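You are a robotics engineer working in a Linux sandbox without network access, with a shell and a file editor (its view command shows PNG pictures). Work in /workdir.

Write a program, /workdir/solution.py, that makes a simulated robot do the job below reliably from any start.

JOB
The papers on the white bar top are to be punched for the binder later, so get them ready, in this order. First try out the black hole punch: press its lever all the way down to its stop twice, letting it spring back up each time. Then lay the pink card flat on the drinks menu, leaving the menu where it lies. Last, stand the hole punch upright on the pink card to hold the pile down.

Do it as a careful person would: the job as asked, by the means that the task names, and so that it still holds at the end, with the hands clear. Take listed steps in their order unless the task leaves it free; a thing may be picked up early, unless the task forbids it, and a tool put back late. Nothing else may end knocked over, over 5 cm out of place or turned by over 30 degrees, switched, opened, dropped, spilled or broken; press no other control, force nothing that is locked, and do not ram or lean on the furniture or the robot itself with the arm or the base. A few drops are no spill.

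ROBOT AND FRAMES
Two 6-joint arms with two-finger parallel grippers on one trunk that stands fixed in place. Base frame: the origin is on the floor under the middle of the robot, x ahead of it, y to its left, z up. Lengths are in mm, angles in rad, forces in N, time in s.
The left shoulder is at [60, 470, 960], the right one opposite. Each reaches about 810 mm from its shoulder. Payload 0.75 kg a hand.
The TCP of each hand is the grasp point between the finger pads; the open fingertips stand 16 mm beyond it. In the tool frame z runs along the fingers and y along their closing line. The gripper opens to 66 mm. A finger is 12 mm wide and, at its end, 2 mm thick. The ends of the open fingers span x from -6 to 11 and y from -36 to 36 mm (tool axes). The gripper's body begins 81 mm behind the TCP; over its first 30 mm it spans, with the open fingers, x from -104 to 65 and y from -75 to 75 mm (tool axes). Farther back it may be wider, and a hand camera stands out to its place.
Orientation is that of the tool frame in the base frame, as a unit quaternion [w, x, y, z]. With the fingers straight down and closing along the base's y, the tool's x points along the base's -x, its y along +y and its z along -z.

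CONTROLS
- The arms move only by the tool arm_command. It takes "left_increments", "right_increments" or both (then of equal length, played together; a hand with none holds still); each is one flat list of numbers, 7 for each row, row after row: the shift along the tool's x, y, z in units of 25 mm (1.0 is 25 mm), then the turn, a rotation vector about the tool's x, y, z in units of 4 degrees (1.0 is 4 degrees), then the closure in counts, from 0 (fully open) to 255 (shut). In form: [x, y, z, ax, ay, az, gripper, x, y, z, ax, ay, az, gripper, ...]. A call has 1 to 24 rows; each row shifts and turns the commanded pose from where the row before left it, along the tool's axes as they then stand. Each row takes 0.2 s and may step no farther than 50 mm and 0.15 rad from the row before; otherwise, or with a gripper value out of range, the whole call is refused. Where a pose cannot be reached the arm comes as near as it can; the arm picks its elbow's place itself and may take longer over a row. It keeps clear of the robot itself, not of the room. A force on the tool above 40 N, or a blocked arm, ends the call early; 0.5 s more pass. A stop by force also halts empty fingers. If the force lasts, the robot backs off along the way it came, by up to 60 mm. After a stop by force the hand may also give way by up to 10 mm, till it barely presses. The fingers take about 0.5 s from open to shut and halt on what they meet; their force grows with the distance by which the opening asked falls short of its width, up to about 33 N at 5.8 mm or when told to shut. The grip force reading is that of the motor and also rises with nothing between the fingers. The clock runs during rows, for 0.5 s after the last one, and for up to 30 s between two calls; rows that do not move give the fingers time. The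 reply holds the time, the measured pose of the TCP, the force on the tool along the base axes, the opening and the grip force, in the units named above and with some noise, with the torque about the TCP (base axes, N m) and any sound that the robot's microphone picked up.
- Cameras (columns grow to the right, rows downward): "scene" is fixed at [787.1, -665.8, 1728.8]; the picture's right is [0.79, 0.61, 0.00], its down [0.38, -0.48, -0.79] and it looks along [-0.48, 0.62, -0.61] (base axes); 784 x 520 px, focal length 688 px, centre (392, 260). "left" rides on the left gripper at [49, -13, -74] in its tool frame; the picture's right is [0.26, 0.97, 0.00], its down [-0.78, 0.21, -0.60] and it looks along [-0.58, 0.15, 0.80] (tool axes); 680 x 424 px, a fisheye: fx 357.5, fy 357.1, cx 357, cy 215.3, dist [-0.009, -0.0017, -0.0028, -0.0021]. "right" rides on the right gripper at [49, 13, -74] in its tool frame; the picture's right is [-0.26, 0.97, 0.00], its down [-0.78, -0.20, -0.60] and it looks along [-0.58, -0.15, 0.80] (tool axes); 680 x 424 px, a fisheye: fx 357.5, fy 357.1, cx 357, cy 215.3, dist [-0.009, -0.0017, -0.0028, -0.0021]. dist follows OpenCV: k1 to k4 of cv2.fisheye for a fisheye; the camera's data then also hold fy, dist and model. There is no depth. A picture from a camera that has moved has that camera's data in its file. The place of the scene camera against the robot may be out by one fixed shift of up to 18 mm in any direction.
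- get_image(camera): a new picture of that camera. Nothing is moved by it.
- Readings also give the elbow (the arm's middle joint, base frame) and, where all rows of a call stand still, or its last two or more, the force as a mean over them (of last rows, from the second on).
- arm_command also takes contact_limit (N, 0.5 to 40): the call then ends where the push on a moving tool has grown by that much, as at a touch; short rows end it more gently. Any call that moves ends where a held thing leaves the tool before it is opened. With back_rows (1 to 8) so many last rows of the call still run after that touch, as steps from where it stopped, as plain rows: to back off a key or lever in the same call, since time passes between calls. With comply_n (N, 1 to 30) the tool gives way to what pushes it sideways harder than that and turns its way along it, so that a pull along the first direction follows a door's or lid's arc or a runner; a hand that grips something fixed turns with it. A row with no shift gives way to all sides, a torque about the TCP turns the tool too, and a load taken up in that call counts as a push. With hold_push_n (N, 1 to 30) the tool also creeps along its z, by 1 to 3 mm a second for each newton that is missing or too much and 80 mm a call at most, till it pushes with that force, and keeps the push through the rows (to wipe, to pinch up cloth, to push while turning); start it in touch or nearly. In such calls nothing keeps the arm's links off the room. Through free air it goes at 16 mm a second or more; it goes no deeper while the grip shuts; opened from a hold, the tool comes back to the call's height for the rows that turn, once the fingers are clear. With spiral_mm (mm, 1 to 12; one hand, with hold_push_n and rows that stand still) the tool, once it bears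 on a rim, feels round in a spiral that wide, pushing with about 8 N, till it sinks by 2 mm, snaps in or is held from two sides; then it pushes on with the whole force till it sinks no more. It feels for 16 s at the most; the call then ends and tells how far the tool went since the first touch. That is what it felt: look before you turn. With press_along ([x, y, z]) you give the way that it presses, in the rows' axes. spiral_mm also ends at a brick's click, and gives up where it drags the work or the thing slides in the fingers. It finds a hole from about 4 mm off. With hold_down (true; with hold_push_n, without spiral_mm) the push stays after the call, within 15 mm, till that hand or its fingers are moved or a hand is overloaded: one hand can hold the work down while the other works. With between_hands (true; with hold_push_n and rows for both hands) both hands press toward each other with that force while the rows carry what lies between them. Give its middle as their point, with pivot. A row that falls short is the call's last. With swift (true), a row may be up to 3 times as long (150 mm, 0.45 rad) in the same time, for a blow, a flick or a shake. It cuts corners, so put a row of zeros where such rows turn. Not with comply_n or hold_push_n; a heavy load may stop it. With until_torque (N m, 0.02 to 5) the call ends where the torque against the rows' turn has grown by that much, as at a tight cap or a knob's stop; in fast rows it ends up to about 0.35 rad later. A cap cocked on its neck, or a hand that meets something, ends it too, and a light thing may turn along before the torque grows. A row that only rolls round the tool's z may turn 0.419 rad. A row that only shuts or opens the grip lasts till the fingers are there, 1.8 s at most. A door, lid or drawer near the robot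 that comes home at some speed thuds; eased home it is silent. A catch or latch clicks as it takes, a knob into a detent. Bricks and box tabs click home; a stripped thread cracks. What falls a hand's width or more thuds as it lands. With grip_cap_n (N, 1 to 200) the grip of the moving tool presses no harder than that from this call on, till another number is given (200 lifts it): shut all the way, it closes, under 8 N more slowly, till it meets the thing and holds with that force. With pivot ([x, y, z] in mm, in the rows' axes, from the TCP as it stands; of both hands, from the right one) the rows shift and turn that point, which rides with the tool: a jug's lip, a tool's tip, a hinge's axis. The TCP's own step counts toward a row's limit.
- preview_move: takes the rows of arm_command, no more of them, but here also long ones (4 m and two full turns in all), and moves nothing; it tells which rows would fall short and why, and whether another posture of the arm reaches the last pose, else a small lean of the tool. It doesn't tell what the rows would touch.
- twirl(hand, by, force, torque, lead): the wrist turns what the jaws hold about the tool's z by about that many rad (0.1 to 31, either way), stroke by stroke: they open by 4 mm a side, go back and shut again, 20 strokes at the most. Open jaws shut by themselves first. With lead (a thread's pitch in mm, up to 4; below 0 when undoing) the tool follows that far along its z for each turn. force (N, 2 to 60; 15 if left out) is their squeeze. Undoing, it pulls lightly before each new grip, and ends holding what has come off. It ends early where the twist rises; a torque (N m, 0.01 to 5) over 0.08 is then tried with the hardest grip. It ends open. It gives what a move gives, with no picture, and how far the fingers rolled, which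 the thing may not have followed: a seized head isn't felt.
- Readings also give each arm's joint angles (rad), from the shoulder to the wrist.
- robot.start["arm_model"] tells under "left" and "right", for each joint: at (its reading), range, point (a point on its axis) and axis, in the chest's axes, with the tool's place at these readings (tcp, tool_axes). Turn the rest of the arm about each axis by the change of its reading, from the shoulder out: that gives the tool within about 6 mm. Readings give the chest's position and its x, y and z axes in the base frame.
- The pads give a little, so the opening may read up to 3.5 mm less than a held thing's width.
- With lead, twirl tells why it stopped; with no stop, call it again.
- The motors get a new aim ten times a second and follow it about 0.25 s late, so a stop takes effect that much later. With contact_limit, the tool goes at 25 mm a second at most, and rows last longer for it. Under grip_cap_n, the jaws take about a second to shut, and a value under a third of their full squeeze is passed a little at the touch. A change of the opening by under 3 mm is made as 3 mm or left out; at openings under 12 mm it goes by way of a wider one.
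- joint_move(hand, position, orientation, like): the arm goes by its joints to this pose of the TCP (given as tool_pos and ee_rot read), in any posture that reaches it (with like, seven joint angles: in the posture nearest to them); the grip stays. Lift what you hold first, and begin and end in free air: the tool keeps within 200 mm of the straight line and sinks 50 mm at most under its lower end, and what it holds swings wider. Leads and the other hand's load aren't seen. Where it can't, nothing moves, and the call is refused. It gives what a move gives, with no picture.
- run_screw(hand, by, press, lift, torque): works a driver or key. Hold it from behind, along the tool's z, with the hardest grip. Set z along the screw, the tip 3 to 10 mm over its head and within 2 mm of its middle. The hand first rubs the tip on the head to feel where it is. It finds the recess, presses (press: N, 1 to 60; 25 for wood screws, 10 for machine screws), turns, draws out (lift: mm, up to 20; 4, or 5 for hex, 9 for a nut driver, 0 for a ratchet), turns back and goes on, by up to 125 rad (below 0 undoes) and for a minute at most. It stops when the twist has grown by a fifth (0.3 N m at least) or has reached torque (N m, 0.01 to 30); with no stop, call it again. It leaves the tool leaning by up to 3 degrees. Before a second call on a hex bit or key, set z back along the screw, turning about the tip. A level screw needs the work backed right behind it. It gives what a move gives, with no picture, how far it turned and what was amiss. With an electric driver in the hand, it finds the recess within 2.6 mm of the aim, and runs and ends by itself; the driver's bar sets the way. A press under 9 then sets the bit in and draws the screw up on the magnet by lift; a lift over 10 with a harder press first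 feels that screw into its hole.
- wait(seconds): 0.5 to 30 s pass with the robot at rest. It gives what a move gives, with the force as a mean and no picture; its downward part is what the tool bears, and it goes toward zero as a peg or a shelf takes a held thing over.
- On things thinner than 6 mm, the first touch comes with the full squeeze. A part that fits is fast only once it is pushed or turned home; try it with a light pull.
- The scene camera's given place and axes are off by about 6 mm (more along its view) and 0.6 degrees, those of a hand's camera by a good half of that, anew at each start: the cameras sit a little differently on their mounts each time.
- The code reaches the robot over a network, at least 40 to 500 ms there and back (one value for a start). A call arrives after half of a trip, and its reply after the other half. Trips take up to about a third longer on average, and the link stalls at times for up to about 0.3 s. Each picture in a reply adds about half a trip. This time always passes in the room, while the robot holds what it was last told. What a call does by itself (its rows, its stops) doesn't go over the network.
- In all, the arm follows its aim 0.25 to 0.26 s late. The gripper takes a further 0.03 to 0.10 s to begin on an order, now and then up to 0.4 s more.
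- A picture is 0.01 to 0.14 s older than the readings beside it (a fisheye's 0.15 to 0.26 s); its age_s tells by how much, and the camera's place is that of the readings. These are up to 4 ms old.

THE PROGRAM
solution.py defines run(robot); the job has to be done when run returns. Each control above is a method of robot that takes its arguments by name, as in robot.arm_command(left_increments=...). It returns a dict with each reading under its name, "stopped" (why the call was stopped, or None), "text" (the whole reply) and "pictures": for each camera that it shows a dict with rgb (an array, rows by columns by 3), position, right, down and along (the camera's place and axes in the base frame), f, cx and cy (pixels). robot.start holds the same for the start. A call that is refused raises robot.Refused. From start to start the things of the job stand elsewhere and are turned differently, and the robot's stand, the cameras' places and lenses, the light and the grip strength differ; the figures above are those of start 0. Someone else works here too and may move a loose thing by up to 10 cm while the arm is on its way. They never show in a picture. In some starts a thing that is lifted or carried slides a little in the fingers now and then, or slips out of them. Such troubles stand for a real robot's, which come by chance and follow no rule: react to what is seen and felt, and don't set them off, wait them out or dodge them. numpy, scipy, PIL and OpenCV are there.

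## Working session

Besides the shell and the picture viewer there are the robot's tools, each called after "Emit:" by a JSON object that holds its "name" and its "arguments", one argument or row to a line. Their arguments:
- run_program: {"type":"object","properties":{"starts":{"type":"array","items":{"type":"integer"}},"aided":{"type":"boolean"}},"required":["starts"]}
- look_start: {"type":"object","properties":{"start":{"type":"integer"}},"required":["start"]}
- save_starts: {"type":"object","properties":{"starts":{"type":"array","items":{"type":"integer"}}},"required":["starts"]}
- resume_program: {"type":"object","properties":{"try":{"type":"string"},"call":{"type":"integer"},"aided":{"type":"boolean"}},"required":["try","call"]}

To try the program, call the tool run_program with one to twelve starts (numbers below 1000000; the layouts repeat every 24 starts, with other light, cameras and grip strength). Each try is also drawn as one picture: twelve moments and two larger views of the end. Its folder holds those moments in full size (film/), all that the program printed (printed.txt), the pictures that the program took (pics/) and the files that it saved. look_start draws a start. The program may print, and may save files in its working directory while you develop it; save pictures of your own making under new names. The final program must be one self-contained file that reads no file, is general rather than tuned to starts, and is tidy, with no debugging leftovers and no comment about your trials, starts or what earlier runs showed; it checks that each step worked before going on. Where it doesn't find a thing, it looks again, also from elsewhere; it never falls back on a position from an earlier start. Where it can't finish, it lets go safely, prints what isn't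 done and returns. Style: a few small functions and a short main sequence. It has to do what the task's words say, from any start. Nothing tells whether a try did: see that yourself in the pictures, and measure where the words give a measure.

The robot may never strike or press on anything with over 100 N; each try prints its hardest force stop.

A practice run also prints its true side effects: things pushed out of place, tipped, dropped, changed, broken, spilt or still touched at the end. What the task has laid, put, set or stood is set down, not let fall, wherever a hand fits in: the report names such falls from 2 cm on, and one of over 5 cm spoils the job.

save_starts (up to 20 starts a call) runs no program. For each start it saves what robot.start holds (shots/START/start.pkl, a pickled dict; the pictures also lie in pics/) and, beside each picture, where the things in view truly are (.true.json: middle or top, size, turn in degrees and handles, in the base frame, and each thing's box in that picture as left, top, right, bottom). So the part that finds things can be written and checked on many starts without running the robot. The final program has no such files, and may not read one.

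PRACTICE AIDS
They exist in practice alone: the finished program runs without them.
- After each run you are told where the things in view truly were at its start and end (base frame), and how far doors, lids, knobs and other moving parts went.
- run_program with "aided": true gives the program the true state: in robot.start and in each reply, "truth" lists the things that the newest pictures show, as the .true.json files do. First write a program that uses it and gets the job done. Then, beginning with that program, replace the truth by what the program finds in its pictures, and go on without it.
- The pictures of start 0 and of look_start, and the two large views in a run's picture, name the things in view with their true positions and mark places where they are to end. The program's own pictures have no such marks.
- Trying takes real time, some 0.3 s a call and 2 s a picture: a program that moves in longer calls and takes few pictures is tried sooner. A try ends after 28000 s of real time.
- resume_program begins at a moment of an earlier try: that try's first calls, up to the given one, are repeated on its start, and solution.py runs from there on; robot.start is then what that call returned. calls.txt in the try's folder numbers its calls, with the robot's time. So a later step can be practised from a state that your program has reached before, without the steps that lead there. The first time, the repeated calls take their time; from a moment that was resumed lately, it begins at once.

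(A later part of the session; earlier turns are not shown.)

```bash
cd /workdir; mkdir -p dev; cat > dev/summ.py <<'E'
import json,pickle,sys,glob,os
import numpy as np
for i in sorted(int(os.path.basename(d)) for d in glob.glob('shots/*')):
    s=pickle.load(open(f'shots/{i}/start.pkl','rb'))
    th={}
    for c in ['scene','left','right']:
        for t in json.load(open(f'shots/{i}/pics/000_{c}.true.json'))['things']:
            th.setdefault(t['name'],t)
    print(i,'cam',s['pictures']['scene']['position'],s['pictures']['scene']['f'],'chest',s['chest position'],s['left_tool_pos'],s['right_tool_pos'])
    for n,t in th.items():
        print('    ',n,{k:v for k,v in t.items() if k not in('name',)})
E
python3 dev/summ.py | cut -c1-230 | head -170
```

```text
0 cam [ 787.1 -665.8 1728.8] 688.5 chest [-0.1, -0.1, 959.9] [300.4, 470.4, 1158.1] [300.8, -470.0, 1158.1]
     hole punch lever {'centre': [518.0, 134.0, 1093.0], 'handles': [[496.0, 148.0, 1107.0]], 'moves': 'turns', 'axis': [-0.53, -0.85, 0.0], 'pivot': [551.0, 113.0, 1069.0], 'now': -0.0, 'shut_open': [0.0, 16.0], 'box': [537, 240,
     booking card {'centre': [457.0, -283.0, 1036.0], 'size': [127.0, 76.0, 2.0], 'yaw': -68.0, 'tilt': 0, 'foot_top_z': [1035.0, 1037.0], 'box': [323, 405, 414, 504]}
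     laminated drinks menu {'centre': [512.0, -102.0, 1036.0], 'size': [140.0, 210.0, 1.0], 'yaw': 89.0, 'tilt': 0, 'foot_top_z': [1035.0, 1036.0], 'box': [395, 323, 584, 460]}
     hole punch {'centre': [527.0, 128.0, 1054.0], 'size': [115.0, 105.0, 38.0], 'yaw': -122.0, 'tilt': 0, 'foot_top_z': [1035.0, 1073.0], 'box': [528, 276, 627, 329]}
     tall glass {'centre': [735.0, -510.0, 1110.0], 'size': [64.0, 62.0, 150.0], 'yaw': 180.0, 'tilt': 0, 'foot_top_z': [1035.0, 1185.0]}
1 cam [1138.5 -133.2 1831.8] 711.8 chest [-0.1, -0.2, 960.1] [300.1, 470.3, 1158.2] [300.7, -470.3, 1158.3]
     hole punch lever {'centre': [623.0, 261.0, 1093.0], 'handles': [[599.0, 251.0, 1107.0]], 'moves': 'turns', 'axis': [0.37, -0.93, 0.0], 'pivot': [660.0, 276.0, 1069.0], 'now': -0.0, 'shut_open': [0.0, 16.0], 'box': [587, 323, 
     booking card {'centre': [451.0, -191.0, 1036.0], 'size': [127.0, 76.0, 2.0], 'yaw': 22.0, 'tilt': 0, 'foot_top_z': [1035.0, 1037.0], 'box': [239, 295, 324, 373]}
     laminated drinks menu {'centre': [545.0, 31.0, 1036.0], 'size': [140.0, 210.0, 1.0], 'yaw': -79.0, 'tilt': 0, 'foot_top_z': [1035.0, 1036.0], 'box': [373, 300, 525, 442]}
     hole punch {'centre': [633.0, 265.0, 1054.0], 'size': [115.0, 105.0, 38.0], 'yaw': -68.0, 'tilt': 0, 'foot_top_z': [1035.0, 1073.0], 'box': [574, 368, 691, 440]}
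2 cam [ 321.1  737.3 1747.8] 647.1 chest [-0.2, 0.2, 960.1] [300.3, 470.2, 1157.8] [300.4, -469.9, 1158.4]
     hole punch lever {'centre': [523.0, 294.0, 1093.0], 'handles': [[542.0, 275.0, 1107.0]], 'moves': 'turns', 'axis': [0.7, 0.71, 0.0], 'pivot': [496.0, 321.0, 1069.0], 'now': -0.0, 'shut_open': [0.0, 16.0], 'box': [231, 369, 34
     booking card {'centre': [464.0, -237.0, 1036.0], 'size': [127.0, 76.0, 2.0], 'yaw': 60.0, 'tilt': 0, 'foot_top_z': [1035.0, 1037.0], 'box': [368, 177, 443, 224]}
     laminated drinks menu {'centre': [512.0, 3.0, 1036.0], 'size': [140.0, 210.0, 1.0], 'yaw': -175.0, 'tilt': 0, 'foot_top_z': [1035.0, 1036.0], 'box': [294, 240, 402, 338]}
     hole punch {'centre': [516.0, 301.0, 1054.0], 'size': [115.0, 105.0, 38.0], 'yaw': 45.0, 'tilt': 0, 'foot_top_z': [1035.0, 1073.0], 'box': [235, 426, 354, 502]}
     tall glass {'centre': [690.0, -349.0, 1110.0], 'size': [64.0, 62.0, 150.0], 'yaw': 180.0, 'tilt': 0, 'foot_top_z': [1035.0, 1185.0], 'box': [280, 80, 319, 164]}
3 cam [ 949.8  138.7 1920.6] 696.0 chest [-0.0, -0.1, 960.2] [300.1, 469.7, 1158.0] [300.5, -470.2, 1158.0]
     hole punch lever {'centre': [491.0, 318.0, 1093.0], 'handles': [[467.0, 328.0, 1107.0]], 'moves': 'turns', 'axis': [-0.37, -0.93, 0.0], 'pivot': [528.0, 303.0, 1069.0], 'now': -0.0, 'shut_open': [0.0, 16.0], 'box': [534, 332,
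     booking card {'centre': [471.0, -188.0, 1036.0], 'size': [127.0, 76.0, 2.0], 'yaw': 20.0, 'tilt': 0, 'foot_top_z': [1035.0, 1037.0], 'box': [202, 285, 258, 367]}
     laminated drinks menu {'centre': [445.0, 48.0, 1036.0], 'size': [140.0, 210.0, 1.0], 'yaw': 66.0, 'tilt': 0, 'foot_top_z': [1035.0, 1036.0], 'box': [308, 264, 468, 416]}
     hole punch {'centre': [501.0, 314.0, 1054.0], 'size': [115.0, 105.0, 38.0], 'yaw': -112.0, 'tilt': 0, 'foot_top_z': [1035.0, 1073.0], 'box': [522, 353, 628, 449]}
     tall glass {'centre': [690.0, -322.0, 1110.0], 'size': [64.0, 62.0, 150.0], 'yaw': 180.0, 'tilt': 0, 'foot_top_z': [1035.0, 1185.0], 'box': [1, 379, 102, 471]}
4 cam [ 527.5  689.7 1807. ] 565.5 chest [-0.1, 0.1, 960.0] [300.4, 470.2, 1158.5] [300.2, -469.7, 1158.3]
     hole punch lever {'centre': [584.0, 314.0, 1093.0], 'handles': [[573.0, 338.0, 1107.0]], 'moves': 'turns', 'axis': [-0.92, -0.4, 0.0], 'pivot': [600.0, 278.0, 1069.0], 'now': -0.0, 'shut_open': [0.0, 16.0], 'box': [248, 377, 
     booking card {'centre': [396.0, -202.0, 1036.0], 'size': [127.0, 76.0, 2.0], 'yaw': -148.0, 'tilt': 0, 'foot_top_z': [1035.0, 1037.0], 'box': [331, 160, 401, 205]}
     laminated drinks menu {'centre': [519.0, -41.0, 1036.0], 'size': [140.0, 210.0, 1.0], 'yaw': -102.0, 'tilt': 0, 'foot_top_z': [1035.0, 1036.0], 'box': [253, 219, 373, 275]}
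     hole punch {'centre': [588.0, 304.0, 1054.0], 'size': [115.0, 105.0, 38.0], 'yaw': -156.0, 'tilt': 0, 'foot_top_z': [1035.0, 1073.0], 'box': [244, 373, 346, 474]}
     tall glass {'centre': [690.0, -354.0, 1110.0], 'size': [64.0, 62.0, 150.0], 'yaw': 180.0, 'tilt': 0, 'foot_top_z': [1035.0, 1185.0], 'box': [188, 85, 235, 163]}
5 cam [ 907.2  205.9 1909.2] 699.1 chest [0.1, -0.1, 960.3] [300.5, 470.3, 1157.9] [300.5, -470.3, 1158.2]
     hole punch lever {'centre': [467.0, 288.0, 1093.0], 'handles': [[484.0, 268.0, 1107.0]], 'moves': 'turns', 'axis': [0.76, 0.65, 0.0], 'pivot': [441.0, 318.0, 1069.0], 'now': -0.0, 'shut_open': [0.0, 16.0], 'box': [499, 349, 5
     booking card {'centre': [419.0, -277.0, 1036.0], 'size': [127.0, 76.0, 2.0], 'yaw': 109.0, 'tilt': 0, 'foot_top_z': [1035.0, 1037.0], 'box': [118, 263, 210, 309]}
     laminated drinks menu {'centre': [432.0, 21.0, 1036.0], 'size': [140.0, 210.0, 1.0], 'yaw': -80.0, 'tilt': 0, 'foot_top_z': [1035.0, 1036.0], 'box': [291, 275, 406, 410]}
     hole punch {'centre': [460.0, 296.0, 1054.0], 'size': [115.0, 105.0, 38.0], 'yaw': 40.0, 'tilt': 0, 'foot_top_z': [1035.0, 1073.0], 'box': [489, 349, 598, 454]}
     tall glass {'centre': [690.0, -411.0, 1110.0], 'size': [64.0, 62.0, 150.0], 'yaw': 180.0, 'tilt': 0, 'foot_top_z': [1035.0, 1185.0]}
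6 cam [1095.5  106.7 1765.9] 690.0 chest [-0.1, -0.1, 960.1] [300.6, 470.2, 1158.1] [300.3, -470.1, 1158.7]
     hole punch lever {'centre': [495.0, 165.0, 1093.0], 'handles': [[469.0, 160.0, 1107.0]], 'moves': 'turns', 'axis': [0.19, -0.98, 0.0], 'pivot': [533.0, 173.0, 1069.0], 'now': -0.0, 'shut_open': [0.0, 16.0], 'box': [451, 316, 
     booking card {'centre': [410.0, -200.0, 1036.0], 'size': [127.0, 76.0, 2.0], 'yaw': -144.0, 'tilt': 0, 'foot_top_z': [1035.0, 1037.0], 'box': [208, 275, 286, 345]}
     laminated drinks menu {'centre': [488.0, 4.0, 1036.0], 'size': [140.0, 210.0, 1.0], 'yaw': 93.0, 'tilt': 0, 'foot_top_z': [1035.0, 1036.0], 'box': [312, 305, 427, 427]}
     hole punch {'centre': [505.0, 167.0, 1054.0], 'size': [115.0, 105.0, 38.0], 'yaw': -79.0, 'tilt': 0, 'foot_top_z': [1035.0, 1073.0], 'box': [446, 346, 544, 414]}
     tall glass {'centre': [690.0, -421.0, 1110.0], 'size': [64.0, 62.0, 150.0], 'yaw': 180.0, 'tilt': 0, 'foot_top_z': [1035.0, 1185.0], 'box': [0, 389, 32, 467]}
7 cam [1025.7  235.1 1833.3] 682.1 chest [0.0, 0.1, 960.0] [300.4, 470.0, 1158.2] [300.6, -470.6, 1158.5]
     hole punch lever {'centre': [514.0, 20.0, 1093.0], 'handles': [[520.0, -6.0, 1107.0]], 'moves': 'turns', 'axis': [0.97, 0.25, 0.0], 'pivot': [504.0, 58.0, 1069.0], 'now': -0.0, 'shut_open': [0.0, 16.0], 'box': [315, 316, 379,
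     booking card {'centre': [463.0, -351.0, 1036.0], 'size': [127.0, 76.0, 2.0], 'yaw': -135.0, 'tilt': 0, 'foot_top_z': [1035.0, 1037.0], 'box': [97, 262, 167, 334]}
     laminated drinks menu {'centre': [450.0, -176.0, 1036.0], 'size': [140.0, 210.0, 1.0], 'yaw': -95.0, 'tilt': 0, 'foot_top_z': [1035.0, 1036.0], 'box': [159, 258, 311, 383]}
     hole punch {'centre': [511.0, 30.0, 1054.0], 'size': [115.0, 105.0, 38.0], 'yaw': 14.0, 'tilt': 0, 'foot_top_z': [1035.0, 1073.0], 'box': [313, 336, 394, 416]}
     tall glass {'centre': [690.0, -586.0, 1110.0], 'size': [64.0, 62.0, 150.0], 'yaw': 180.0, 'tilt': 0, 'foot_top_z': [1035.0, 1185.0]}
8 cam [1023.6 -334.2 1652.2] 675.7 chest [0.1, 0.2, 960.1] [300.0, 469.9, 1158.9] [300.5, -469.9, 1158.2]
     hole punch lever {'centre': [371.0, 287.0, 1093.0], 'handles': [[344.0, 285.0, 1107.0]], 'moves': 'turns', 'axis': [0.09, -1.0, 0.0], 'pivot': [410.0, 291.0, 1069.0], 'now': -0.0, 'shut_open': [0.0, 16.0], 'box': [599, 269, 6
     booking card {'centre': [414.0, -213.0, 1036.0], 'size': [127.0, 76.0, 2.0], 'yaw': 107.0, 'tilt': 0, 'foot_top_z': [1035.0, 1037.0], 'box': [258, 393, 379, 475]}
     laminated drinks menu {'centre': [423.0, 58.0, 1036.0], 'size': [140.0, 210.0, 1.0], 'yaw': -6.0, 'tilt': 0, 'foot_top_z': [1035.0, 1036.0], 'box': [427, 342, 615, 437]}
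     hole punch {'centre': [381.0, 288.0, 1054.0], 'size': [115.0, 105.0, 38.0], 'yaw': -85.0, 'tilt': 0, 'foot_top_z': [1035.0, 1073.0], 'box': [589, 307, 695, 360]}
     tall glass {'centre': [690.0, -387.0, 1110.0], 'size': [64.0, 62.0, 150.0], 'yaw': 180.0, 'tilt': 0, 'foot_top_z': [1035.0, 1185.0]}
9 cam [1160.4 -266.1 1695.5] 714.3 chest [-0.0, -0.0, 960.1] [300.3, 470.4, 1157.9] [300.5, -470.2, 1158.3]
     hole punch lever {'centre': [596.0, 161.0, 1093.0], 'handles': [[621.0, 154.0, 1107.0]], 'moves': 'turns', 'axis': [0.28, 0.96, 0.0], 'pivot': [558.0, 172.0, 1069.0], 'now': -0.0, 'shut_open': [0.0, 16.0], 'box': [559, 348, 6
     booking card {'centre': [448.0, -314.0, 1036.0], 'size': [127.0, 76.0, 2.0], 'yaw': -30.0, 'tilt': 0, 'foot_top_z': [1035.0, 1037.0], 'box': [161, 343, 261, 421]}
     laminated drinks menu {'centre': [506.0, -100.0, 1036.0], 'size': [140.0, 210.0, 1.0], 'yaw': 168.0, 'tilt': 0, 'foot_top_z': [1035.0, 1036.0], 'box': [299, 344, 473, 425]}
     hole punch {'centre': [586.0, 164.0, 1054.0], 'size': [115.0, 105.0, 38.0], 'yaw': 74.0, 'tilt': 0, 'foot_top_z': [1035.0, 1073.0], 'box': [551, 344, 658, 419]}
     tall glass {'centre': [690.0, -417.0, 1110.0], 'size': [64.0, 62.0, 150.0], 'yaw': 180.0, 'tilt': 0, 'foot_top_z': [1035.0, 1185.0], 'box': [44, 435, 135, 520]}
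10 cam [ 958.7 -259.2 1962.4] 714.3 chest [0.1, -0.1, 960.0] [300.2, 469.6, 1157.7] [300.3, -470.2, 1158.7]
     hole punch lever {'centre': [533.0, 199.0, 1093.0], 'handles': [[532.0, 172.0, 1107.0]], 'moves': 'turns', 'axis': [1.0, -0.04, 0.0], 'pivot': [534.0, 238.0, 1069.0], 'now': -0.0, 'shut_open': [0.0, 16.0], 'box': [563, 270, 6
     booking card {'centre': [513.0, -340.0, 1036.0], 'size': [127.0, 76.0, 2.0], 'yaw': 117.0, 'tilt': 0, 'foot_top_z': [1035.0, 1037.0], 'box': [177, 369, 284, 467]}
     laminated drinks menu {'centre': [557.0, -125.0, 1036.0], 'size': [140.0, 210.0, 1.0], 'yaw': 91.0, 'tilt': 0, 'foot_top_z': [1035.0, 1036.0], 'box': [321, 324, 465, 486]}
     hole punch {'centre': [533.0, 209.0, 1054.0], 'size': [115.0, 105.0, 38.0], 'yaw': -2.0, 'tilt': 0, 'foot_top_z': [1035.0, 1073.0], 'box': [550, 274, 645, 360]}
11 cam [ 897.2  -53.5 1956.9] 685.4 chest [-0.1, -0.0, 960.1] [300.4, 469.9, 1157.8] [300.4, -470.2, 1158.1]
     hole punch lever {'centre': [390.0, 207.0, 1093.0], 'handles': [[393.0, 180.0, 1107.0]], 'moves': 'turns', 'axis': [0.99, 0.11, 0.0], 'pivot': [386.0, 246.0, 1069.0], 'now': -0.0, 'shut_open': [0.0, 16.0], 'box': [515, 266, 5
     booking card {'centre': [460.0, -336.0, 1036.0], 'size': [127.0, 76.0, 2.0], 'yaw': 155.0, 'tilt': 0, 'foot_top_z': [1035.0, 1037.0], 'box': [129, 341, 221, 435]}
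     laminated drinks menu {'centre': [499.0, -8.0, 1036.0], 'size': [140.0, 210.0, 1.0], 'yaw': -87.0, 'tilt': 0, 'foot_top_z': [1035.0, 1036.0], 'box': [351, 325, 469, 474]}
     hole punch {'centre': [389.0, 217.0, 1054.0], 'size': [115.0, 105.0, 38.0], 'yaw': 6.0, 'tilt': 0, 'foot_top_z': [1035.0, 1073.0], 'box': [505, 272, 593, 354]}
     tall glass {'centre': [690.0, -422.0, 1110.0], 'size': [64.0, 62.0, 150.0], 'yaw': 180.0, 'tilt': 0, 'foot_top_z': [1035.0, 1185.0], 'box': [12, 502, 76, 520]}
12 cam [ 580.  -641.3 1825. ] 542.3 chest [-0.0, -0.0, 959.9] [300.3, 469.9, 1157.9] [300.5, -470.3, 1158.6]
     hole punch lever {'centre': [498.0, 285.0, 1093.0], 'handles': [[471.0, 287.0, 1107.0]], 'moves': 'turns', 'axis': [-0.08, -1.0, 0.0], 'pivot': [537.0, 282.0, 1069.0], 'now': -0.0, 'shut_open': [0.0, 16.0], 'box': [508, 166, 
     booking card {'centre': [396.0, -234.0, 1036.0], 'size': [127.0, 76.0, 2.0], 'yaw': -157.0, 'tilt': 0, 'foot_top_z': [1035.0, 1037.0], 'box': [346, 371, 428, 414]}
     laminated drinks menu {'centre': [472.0, -43.0, 1036.0], 'size': [140.0, 210.0, 1.0], 'yaw': -82.0, 'tilt': 0, 'foot_top_z': [1035.0, 1036.0], 'box': [402, 279, 532, 365]}
     hole punch {'centre': [508.0, 284.0, 1054.0], 'size': [115.0, 105.0, 38.0], 'yaw': -95.0, 'tilt': 0, 'foot_top_z': [1035.0, 1073.0], 'box': [500, 190, 562, 235]}
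13 cam [ 940.4  107.8 1962.6] 711.4 chest [-0.1, 0.1, 959.9] [300.3, 470.5, 1157.7] [300.3, -470.5, 1158.3]
     hole punch lever {'centre': [427.0, 267.0, 1093.0], 'handles': [[430.0, 240.0, 1107.0]], 'moves': 'turns', 'axis': [0.99, 0.11, 0.0], 'pivot': [423.0, 306.0, 1069.0], 'now': -0.0, 'shut_open': [0.0, 16.0], 'box': [523, 292, 5
     booking card {'centre': [597.0, -218.0, 1036.0], 'size': [127.0, 76.0, 2.0], 'yaw': -66.0, 'tilt': 0, 'foot_top_z': [1035.0, 1037.0], 'box': [132, 378, 233, 453]}
     laminated drinks menu {'centre': [452.0, -28.0, 1036.0], 'size': [140.0, 210.0, 1.0], 'yaw': -173.0, 'tilt': 0, 'foot_top_z': [1035.0, 1036.0], 'box': [261, 297, 412, 385]}
     hole punch {'centre': [426.0, 277.0, 1054.0], 'size': [115.0, 105.0, 38.0], 'yaw': 7.0, 'tilt': 0, 'foot_top_z': [1035.0, 1073.0], 'box': [512, 308, 594, 387]}
     tall glass {'centre': [690.0, -464.0, 1110.0], 'size': [64.0, 62.0, 150.0], 'yaw': 180.0, 'tilt': 0, 'foot_top_z': [1035.0, 1185.0]}
14 cam [ 847.1  686.1 1708.2] 613.5 chest [-0.0, 0.0, 959.9] [300.1, 470.5, 1158.2] [300.9, -469.9, 1158.3]
     hole punch lever {'centre': [542.0, 322.0, 1093.0], 'handles': [[548.0, 348.0, 1107.0]], 'moves': 'turns', 'axis': [-0.97, 0.25, 0.0], 'pivot': [532.0, 284.0, 1069.0], 'now': -0.0, 'shut_open': [0.0, 16.0], 'box': [335, 368, 
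     booking card {'centre': [523.0, -302.0, 1036.0], 'size': [127.0, 76.0, 2.0], 'yaw': 151.0, 'tilt': 0, 'foot_top_z': [1035.0, 1037.0], 'box': [149, 191, 221, 221]}
     laminated drinks menu {'centre': [526.0, 9.0, 1036.0], 'size': [140.0, 210.0, 1.0], 'yaw': -99.0, 'tilt': 0, 'foot_top_z': [1035.0, 1036.0], 'box': [192, 248, 349, 345]}
     hole punch {'centre': [539.0, 312.0, 1054.0], 'size': [115.0, 105.0, 38.0], 'yaw': 165.0, 'tilt': 0, 'foot_top_z': [1035.0, 1073.0], 'box': [330, 364, 441, 465]}
     tall glass {'centre': [690.0, -417.0, 1110.0], 'size': [64.0, 62.0, 150.0], 'yaw': 180.0, 'tilt': 0, 'foot_top_z': [1035.0, 1185.0], 'box': [27, 131, 93, 221]}
15 cam [ 517.7  782.6 1689.9] 628.9 chest [-0.2, -0.0, 959.8] [300.4, 470.4, 1157.7] [300.5, -469.6, 1158.5]
     hole punch lever {'centre': [602.0, 228.0, 1093.0], 'handles': [[626.0, 219.0, 1107.0]], 'moves': 'turns', 'axis': [0.35, 0.94, 0.0], 'pivot': [565.0, 242.0, 1069.0], 'now': -0.0, 'shut_open': [0.0, 16.0], 'box': [227, 310, 3
     booking card {'centre': [546.0, -205.0, 1036.0], 'size': [127.0, 76.0, 2.0], 'yaw': 74.0, 'tilt': 0, 'foot_top_z': [1035.0, 1037.0], 'box': [281, 177, 338, 219]}
     laminated drinks menu {'centre': [436.0, 19.0, 1036.0], 'size': [140.0, 210.0, 1.0], 'yaw': -112.0, 'tilt': 0, 'foot_top_z': [1035.0, 1036.0], 'box': [306, 234, 456, 312]}
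     hole punch {'centre': [592.0, 232.0, 1054.0], 'size': [115.0, 105.0, 38.0], 'yaw': 69.0, 'tilt': 0, 'foot_top_z': [1035.0, 1073.0], 'box': [229, 340, 333, 423]}
     tall glass {'centre': [690.0, -398.0, 1110.0], 'size': [64.0, 62.0, 150.0], 'yaw': 180.0, 'tilt': 0, 'foot_top_z': [1035.0, 1185.0], 'box': [210, 75, 253, 158]}
16 cam [ 658.7 -727.1 1668.5] 618.4 chest [-0.2, 0.2, 959.9] [300.7, 470.1, 1157.6] [300.7, -469.7, 1158.3]
     hole punch lever {'centre': [417.0, 230.0, 1093.0], 'handles': [[431.0, 252.0, 1107.0]], 'moves': 'turns', 'axis': [-0.86, 0.52, 0.0], 'pivot': [397.0, 196.0, 1069.0], 'now': -0.0, 'shut_open': [0.0, 16.0], 'box': [505, 193, 
     booking card {'centre': [381.0, -305.0, 1036.0], 'size': [127.0, 76.0, 2.0], 'yaw': -107.0, 'tilt': 0, 'foot_top_z': [1035.0, 1037.0], 'box': [312, 391, 427, 482]}
     laminated drinks menu {'centre': [465.0, -65.0, 1036.0], 'size': [140.0, 210.0, 1.0], 'yaw': -76.0, 'tilt': 0, 'foot_top_z': [1035.0, 1036.0], 'box': [423, 304, 577, 393]}
     hole punch {'centre': [412.0, 221.0, 1054.0], 'size': [115.0, 105.0, 38.0], 'yaw': 149.0, 'tilt': 0, 'foot_top_z': [1035.0, 1073.0], 'box': [494, 219, 575, 266]}
     tall glass {'centre': [690.0, -475.0, 1110.0], 'size': [64.0, 62.0, 150.0], 'yaw': 180.0, 'tilt': 0, 'foot_top_z': [1035.0, 1185.0]}
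17 cam [ 246.7 -577.1 1914.1] 714.3 chest [-0.0, -0.1, 960.0] [300.7, 470.5, 1158.1] [300.6, -469.9, 1158.7]
     hole punch lever {'centre': [462.0, 122.0, 1093.0], 'handles': [[479.0, 102.0, 1107.0]], 'moves': 'turns', 'axis': [0.75, 0.66, 0.0], 'pivot': [436.0, 152.0, 1069.0], 'now': -0.0, 'shut_open': [0.0, 16.0], 'box': [325, 210, 4
     booking card {'centre': [619.0, -206.0, 1036.0], 'size': [127.0, 76.0, 2.0], 'yaw': -5.0, 'tilt': 0, 'foot_top_z': [1035.0, 1037.0], 'box': [499, 372, 609, 441]}
     laminated drinks menu {'centre': [510.0, -31.0, 1036.0], 'size': [140.0, 210.0, 1.0], 'yaw': -92.0, 'tilt': 0, 'foot_top_z': [1035.0, 1036.0], 'box': [348, 274, 516, 386]}
     hole punch {'centre': [455.0, 130.0, 1054.0], 'size': [115.0, 105.0, 38.0], 'yaw': 42.0, 'tilt': 0, 'foot_top_z': [1035.0, 1073.0], 'box': [315, 212, 405, 293]}
     tall glass {'centre': [730.0, -460.0, 1110.0], 'size': [64.0, 62.0, 150.0], 'yaw': 180.0, 'tilt': 0, 'foot_top_z': [1035.0, 1185.0], 'box': [739, 484, 784, 520]}
18 cam [ 351.4  577.6 1931.8] 643.9 chest [0.1, 0.2, 960.0] [300.6, 470.6, 1158.2] [300.6, -469.6, 1158.2]
     hole punch lever {'centre': [429.0, 247.0, 1093.0], 'handles': [[411.0, 228.0, 1107.0]], 'moves': 'turns', 'axis': [0.72, -0.69, 0.0], 'pivot': [456.0, 276.0, 1069.0], 'now': -0.0, 'shut_open': [0.0, 16.0], 'box': [305, 362, 
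     booking card {'centre': [516.0, -125.0, 1036.0], 'size': [127.0, 76.0, 2.0], 'yaw': -140.0, 'tilt': 0, 'foot_top_z': [1035.0, 1037.0], 'box': [288, 186, 372, 246]}
     laminated drinks menu {'centre': [582.0, 83.0, 1036.0], 'size': [140.0, 210.0, 1.0], 'yaw': -103.0, 'tilt': 0, 'foot_top_z': [1035.0, 1036.0], 'box': [189, 263, 348, 373]}
     hole punch {'centre': [436.0, 255.0, 1054.0], 'size': [115.0, 105.0, 38.0], 'yaw': -44.0, 'tilt': 0, 'foot_top_z': [1035.0, 1073.0], 'box': [295, 406, 400, 481]}
19 cam [ 760.2  653.7 1727.2] 657.8 chest [-0.0, 0.2, 959.9] [300.4, 470.3, 1158.3] [300.8, -470.1, 1158.2]
     hole punch lever {'centre': [446.0, 264.0, 1093.0], 'handles': [[471.0, 271.0, 1107.0]], 'moves': 'turns', 'axis': [-0.26, 0.97, 0.0], 'pivot': [408.0, 253.0, 1069.0], 'now': -0.0, 'shut_open': [0.0, 16.0], 'box': [333, 363, 
     booking card {'centre': [390.0, -238.0, 1036.0], 'size': [127.0, 76.0, 2.0], 'yaw': -178.0, 'tilt': 0, 'foot_top_z': [1035.0, 1037.0], 'box': [183, 197, 270, 245]}
     laminated drinks menu {'centre': [544.0, 4.0, 1036.0], 'size': [140.0, 210.0, 1.0], 'yaw': 169.0, 'tilt': 0, 'foot_top_z': [1035.0, 1036.0], 'box': [146, 282, 289, 415]}
     hole punch {'centre': [436.0, 261.0, 1054.0], 'size': [115.0, 105.0, 38.0], 'yaw': 105.0, 'tilt': 0, 'foot_top_z': [1035.0, 1073.0], 'box': [331, 360, 450, 467]}
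     tall glass {'centre': [690.0, -438.0, 1110.0], 'size': [64.0, 62.0, 150.0], 'yaw': 180.0, 'tilt': 0, 'foot_top_z': [1035.0, 1185.0], 'box': [0, 159, 29, 244]}
20 cam [ 937.3  -12.9 1973.8] 665.1 chest [0.0, -0.1, 959.7] [300.3, 470.1, 1157.8] [300.1, -469.8, 1158.3]
     hole punch lever {'centre': [494.0, 70.0, 1093.0], 'handles': [[520.0, 74.0, 1107.0]], 'moves': 'turns', 'axis': [-0.17, 0.99, 0.0], 'pivot': [456.0, 63.0, 1069.0], 'now': -0.0, 'shut_open': [0.0, 16.0], 'box': [407, 339, 490
     booking card {'centre': [409.0, -427.0, 1036.0], 'size': [127.0, 76.0, 2.0], 'yaw': -29.0, 'tilt': 0, 'foot_top_z': [1035.0, 1037.0], 'box': [88, 284, 179, 364]}
     laminated drinks menu {'centre': [454.0, -253.0, 1036.0], 'size': [140.0, 210.0, 1.0], 'yaw': -77.0, 'tilt': 0, 'foot_top_z': [1035.0, 1036.0], 'box': [191, 287, 291, 422]}
     hole punch {'centre': [484.0, 68.0, 1054.0], 'size': [115.0, 105.0, 38.0], 'yaw': 100.0, 'tilt': 0, 'foot_top_z': [1035.0, 1073.0], 'box': [402, 333, 488, 408]}
     tall glass {'centre': [690.0, -592.0, 1110.0], 'size': [64.0, 62.0, 150.0], 'yaw': 180.0, 'tilt': 0, 'foot_top_z': [1035.0, 1185.0]}
21 cam [ 860.  -671.9 1684.1] 646.7 chest [-0.0, 0.0, 960.1] [300.3, 469.9, 1158.1] [300.6, -469.8, 1158.1]
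     hole punch lever {'centre': [497.0, 60.0, 1093.0], 'handles': [[518.0, 75.0, 1107.0]], 'moves': 'turns', 'axis': [-0.56, 0.83, 0.0], 'pivot': [464.0, 38.0, 1069.0], 'now': -0.0, 'shut_open': [0.0, 16.0], 'box': [530, 229, 588
     booking card {'centre': [510.0, -362.0, 1036.0], 'size': [127.0, 76.0, 2.0], 'yaw': 69.0, 'tilt': 0, 'foot_top_z': [1035.0, 1037.0], 'box': [299, 413, 426, 504]}
     laminated drinks menu {'centre': [523.0, -192.0, 1036.0], 'size': [140.0, 210.0, 1.0], 'yaw': 84.0, 'tilt': 0, 'foot_top_z': [1035.0, 1036.0], 'box': [371, 317, 564, 465]}
     hole punch {'centre': [488.0, 54.0, 1054.0], 'size': [115.0, 105.0, 38.0], 'yaw': 124.0, 'tilt': 0, 'foot_top_z': [1035.0, 1073.0], 'box': [512, 243, 585, 311]}
22 cam [ 211.8  588.  1894.2] 714.3 chest [-0.1, -0.1, 960.1] [300.6, 469.5, 1157.6] [300.5, -470.5, 1158.4]
     hole punch lever {'centre': [383.0, 158.0, 1093.0], 'handles': [[369.0, 135.0, 1107.0]], 'moves': 'turns', 'axis': [0.86, -0.51, 0.0], 'pivot': [403.0, 192.0, 1069.0], 'now': -0.0, 'shut_open': [0.0, 16.0], 'box': [267, 364, 
     booking card {'centre': [527.0, -256.0, 1036.0], 'size': [127.0, 76.0, 2.0], 'yaw': -77.0, 'tilt': 0, 'foot_top_z': [1035.0, 1037.0], 'box': [280, 178, 328, 229]}
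     laminated drinks menu {'centre': [509.0, -41.0, 1036.0], 'size': [140.0, 210.0, 1.0], 'yaw': 88.0, 'tilt': 0, 'foot_top_z': [1035.0, 1036.0], 'box': [193, 255, 355, 351]}
     hole punch {'centre': [388.0, 167.0, 1054.0], 'size': [115.0, 105.0, 38.0], 'yaw': -31.0, 'tilt': 0, 'foot_top_z': [1035.0, 1073.0], 'box': [258, 415, 372, 491]}
     tall glass {'centre': [648.0, -410.0, 1110.0], 'size': [64.0, 62.0, 150.0], 'yaw': 180.0, 'tilt': 0, 'foot_top_z': [1035.0, 1185.0], 'box': [238, 59, 283, 148]}
23 cam [ 842.2  554.7 1796.7] 714.3 chest [-0.0, -0.0, 960.1] [300.3, 469.6, 1158.1] [300.5, -469.4, 1158.4]
     hole punch lever {'centre': [520.0, 75.0, 1093.0], 'handles': [[547.0, 78.0, 1107.0]], 'moves': 'turns', 'axis': [-0.1, 0.99, 0.0], 'pivot': [481.0, 71.0, 1069.0], 'now': -0.0, 'shut_open': [0.0, 16.0], 'box': [313, 359, 413,
     booking card {'centre': [427.0, -440.0, 1036.0], 'size': [127.0, 76.0, 2.0], 'yaw': -175.0, 'tilt': 0, 'foot_top_z': [1035.0, 1037.0], 'box': [197, 185, 280, 230]}
     laminated drinks menu {'centre': [393.0, -152.0, 1036.0], 'size': [140.0, 210.0, 1.0], 'yaw': 168.0, 'tilt': 0, 'foot_top_z': [1035.0, 1036.0], 'box': [281, 237, 414, 343]}
     hole punch {'centre': [510.0, 74.0, 1054.0], 'size': [115.0, 105.0, 38.0], 'yaw': 96.0, 'tilt': 0, 'foot_top_z': [1035.0, 1073.0], 'box': [311, 358, 424, 461]}
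     tall glass {'centre': [690.0, -520.0, 1110.0], 'size': [64.0, 62.0, 150.0], 'yaw': 180.0, 'tilt': 0, 'foot_top_z': [1035.0, 1185.0], 'box': [30, 153, 97, 250]}
24 cam [ 916.2  810.8 2050.8] 714.3 chest [0.1, -0.1, 960.0] [300.3, 470.3, 1158.3] [301.0, -470.2, 1158.2]
     hole punch lever {'centre': [518.0, 134.0, 1093.0], 'handles': [[496.0, 148.0, 1107.0]], 'moves': 'turns', 'axis': [-0.53, -0.85, 0.0], 'pivot': [551.0, 113.0, 1069.0], 'now': -0.0, 'shut_open': [0.0, 16.0], 'box': [301, 319,
     booking card {'centre': [457.0, -283.0, 1036.0], 'size': [127.0, 76.0, 2.0], 'yaw': -68.0, 'tilt': 0, 'foot_top_z': [1035.0, 1037.0], 'box': [204, 214, 273, 254]}
     laminated drinks menu {'centre': [512.0, -102.0, 1036.0], 'size': [140.0, 210.0, 1.0], 'yaw': 89.0, 'tilt': 0, 'foot_top_z': [1035.0, 1036.0], 'box': [196, 252, 325, 341]}
     hole punch {'centre': [527.0, 128.0, 1054.0], 'size': [115.0, 105.0, 38.0], 'yaw': -122.0, 'tilt': 0, 'foot_top_z': [1035.0, 1073.0], 'box': [291, 337, 353, 399]}
     tall glass {'centre': [735.0, -510.0, 1110.0], 'size': [64.0, 62.0, 150.0], 'yaw': 180.0, 'tilt': 0, 'foot_top_z': [1035.0, 1185.0], 'box': [30, 168, 85, 243]}
25 cam [  -5.8 -605.9 1754.3] 511.2 chest [-0.1, 0.1, 959.9] [300.2, 470.6, 1157.9] [300.7, -469.8, 1158.5]
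     hole punch lever {'centre': [623.0, 261.0, 1093.0], 'handles': [[599.0, 251.0, 1107.0]], 'moves': 'turns', 'axis': [0.37, -0.93, 0.0], 'pivot': [660.0, 276.0, 1069.0], 'now': -0.0, 'shut_open': [0.0, 16.0], 'box': [339, 164, 
     booking card {'centre': [451.0, -191.0, 1036.0], 'size': [127.0, 76.0, 2.0], 'yaw': 22.0, 'tilt': 0, 'foot_top_z': [1035.0, 1037.0], 'box': [406, 301, 472, 362]}
     laminated drinks menu {'centre': [545.0, 31.0, 1036.0], 'size': [140.0, 210.0, 1.0], 'yaw': -79.0, 'tilt': 0, 'foot_top_z': [1035.0, 1036.0], 'box': [344, 215, 455, 290]}
     hole punch {'centre': [633.0, 265.0, 1054.0], 'size': [115.0, 105.0, 38.0], 'yaw': -68.0, 'tilt': 0, 'foot_top_z': [1035.0, 1073.0], 'box': [339, 164, 396, 205]}
26 cam [ 354.6  748.  1737. ] 637.1 chest [0.0, 0.0, 959.9] [300.2, 470.4, 1158.0] [300.4, -469.8, 1158.4]
     hole punch lever {'centre': [523.0, 294.0, 1093.0], 'handles': [[542.0, 275.0, 1107.0]], 'moves': 'turns', 'axis': [0.7, 0.71, 0.0], 'pivot': [496.0, 321.0, 1069.0], 'now': -0.0, 'shut_open': [0.0, 16.0], 'box': [250, 353, 35
     booking card {'centre': [464.0, -237.0, 1036.0], 'size': [127.0, 76.0, 2.0], 'yaw': 60.0, 'tilt': 0, 'foot_top_z': [1035.0, 1037.0], 'box': [367, 167, 440, 212]}
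     laminated drinks menu {'centre': [512.0, 3.0, 1036.0], 'size': [140.0, 210.0, 1.0], 'yaw': -175.0, 'tilt': 0, 'foot_top_z': [1035.0, 1036.0], 'box': [303, 230, 403, 322]}
     hole punch {'centre': [516.0, 301.0, 1054.0], 'size': [115.0, 105.0, 38.0], 'yaw': 45.0, 'tilt': 0, 'foot_top_z': [1035.0, 1073.0], 'box': [253, 408, 370, 483]}
     tall glass {'centre': [690.0, -349.0, 1110.0], 'size': [64.0, 62.0, 150.0], 'yaw': 180.0, 'tilt': 0, 'foot_top_z': [1035.0, 1185.0], 'box': [276, 74, 316, 158]}
27 cam [ 281.   557.6 1931.1] 647.1 chest [0.0, 0.1, 960.1] [300.6, 469.7, 1158.3] [300.3, -470.3, 1158.0]
     hole punch lever {'centre': [491.0, 318.0, 1093.0], 'handles': [[467.0, 328.0, 1107.0]], 'moves': 'turns', 'axis': [-0.37, -0.93, 0.0], 'pivot': [528.0, 303.0, 1069.0], 'now': -0.0, 'shut_open': [0.0, 16.0], 'box': [247, 396,
     booking card {'centre': [471.0, -188.0, 1036.0], 'size': [127.0, 76.0, 2.0], 'yaw': 20.0, 'tilt': 0, 'foot_top_z': [1035.0, 1037.0], 'box': [370, 166, 445, 204]}
     laminated drinks menu {'centre': [445.0, 48.0, 1036.0], 'size': [140.0, 210.0, 1.0], 'yaw': 66.0, 'tilt': 0, 'foot_top_z': [1035.0, 1036.0], 'box': [308, 237, 465, 367]}
     hole punch {'centre': [501.0, 314.0, 1054.0], 'size': [115.0, 105.0, 38.0], 'yaw': -112.0, 'tilt': 0, 'foot_top_z': [1035.0, 1073.0], 'box': [240, 394, 347, 503]}
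     tall glass {'centre': [690.0, -322.0, 1110.0], 'size': [64.0, 62.0, 150.0], 'yaw': 180.0, 'tilt': 0, 'foot_top_z': [1035.0, 1185.0], 'box': [289, 38, 331, 124]}
28 cam [ 658.4 -541.6 1913.7] 569.2 chest [-0.1, -0.1, 959.9] [300.4, 470.3, 1158.2] [300.3, -469.7, 1158.2]
     hole punch lever {'centre': [584.0, 314.0, 1093.0], 'handles': [[573.0, 338.0, 1107.0]], 'moves': 'turns', 'axis': [-0.92, -0.4, 0.0], 'pivot': [600.0, 278.0, 1069.0], 'now': -0.0, 'shut_open': [0.0, 16.0], 'box': [541, 173, 
     booking card {'centre': [396.0, -202.0, 1036.0], 'size': [127.0, 76.0, 2.0], 'yaw': -148.0, 'tilt': 0, 'foot_top_z': [1035.0, 1037.0], 'box': [314, 350, 392, 395]}
     laminated drinks menu {'centre': [519.0, -41.0, 1036.0], 'size': [140.0, 210.0, 1.0], 'yaw': -102.0, 'tilt': 0, 'foot_top_z': [1035.0, 1036.0], 'box': [390, 274, 534, 395]}
     hole punch {'centre': [588.0, 304.0, 1054.0], 'size': [115.0, 105.0, 38.0], 'yaw': -156.0, 'tilt': 0, 'foot_top_z': [1035.0, 1073.0], 'box': [533, 192, 595, 237]}
     tall glass {'centre': [690.0, -354.0, 1110.0], 'size': [64.0, 62.0, 150.0], 'yaw': 180.0, 'tilt': 0, 'foot_top_z': [1035.0, 1185.0], 'box': [467, 501, 518, 520]}
29 cam [ 905.9  -39.6 1938.9] 679.0 chest [0.2, -0.0, 960.0] [300.4, 470.2, 1158.1] [300.8, -470.2, 1158.3]
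     hole punch lever {'centre': [467.0, 288.0, 1093.0], 'handles': [[484.0, 268.0, 1107.0]], 'moves': 'turns', 'axis': [0.76, 0.65, 0.0], 'pivot': [441.0, 318.0, 1069.0], 'now': -0.0, 'shut_open': [0.0, 16.0], 'box': [562, 304, 6
```

```bash
cd /workdir; cat > dev/mont.py <<'E'
import sys,cv2,numpy as np
def montage(paths,out,cols=3,scale=0.66,labels=None):
    ims=[]
    for k,p in enumerate(paths):
        im=cv2.imread(p) if isinstance(p,str) else p
        im=cv2.resize(im,None,fx=scale,fy=scale,interpolation=cv2.INTER_AREA if scale<1 else cv2.INTER_CUBIC)
        cv2.putText(im,str(labels[k] if labels else k),(5,18),0,0.6,(0,255,255),2)
        ims.append(im)
    h=max(i.shape[0] for i in ims);w=max(i.shape[1] for i in ims)
    rows=(len(ims)+cols-1)//cols
    M=np.zeros((rows*h,cols*w,3),np.uint8)
    for k,i in enumerate(ims):
        M[k//cols*h:k//cols*h+i.shape[0],k%cols*w:k%cols*w+i.shape[1]]=i
    cv2.imwrite(out,M)
if __name__=='__main__':
    montage(sys.argv[4:],sys.argv[1],int(sys.argv[2]),float(sys.argv[3]),[p.split('/')[-1] for p in sys.argv[4:]])
E
cd dev; python3 -c "
from mont import *
montage([f'../shots/{i}/pics/000_scene.png' for i in range(12)],'/tmp/m0.png',labels=list(range(12)))
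montage([f'../shots/{i}/pics/000_scene.png' for i in range(12,24)],'/tmp/m1.png',labels=list(range(12,24)))
"
```

```text
(no output)
```

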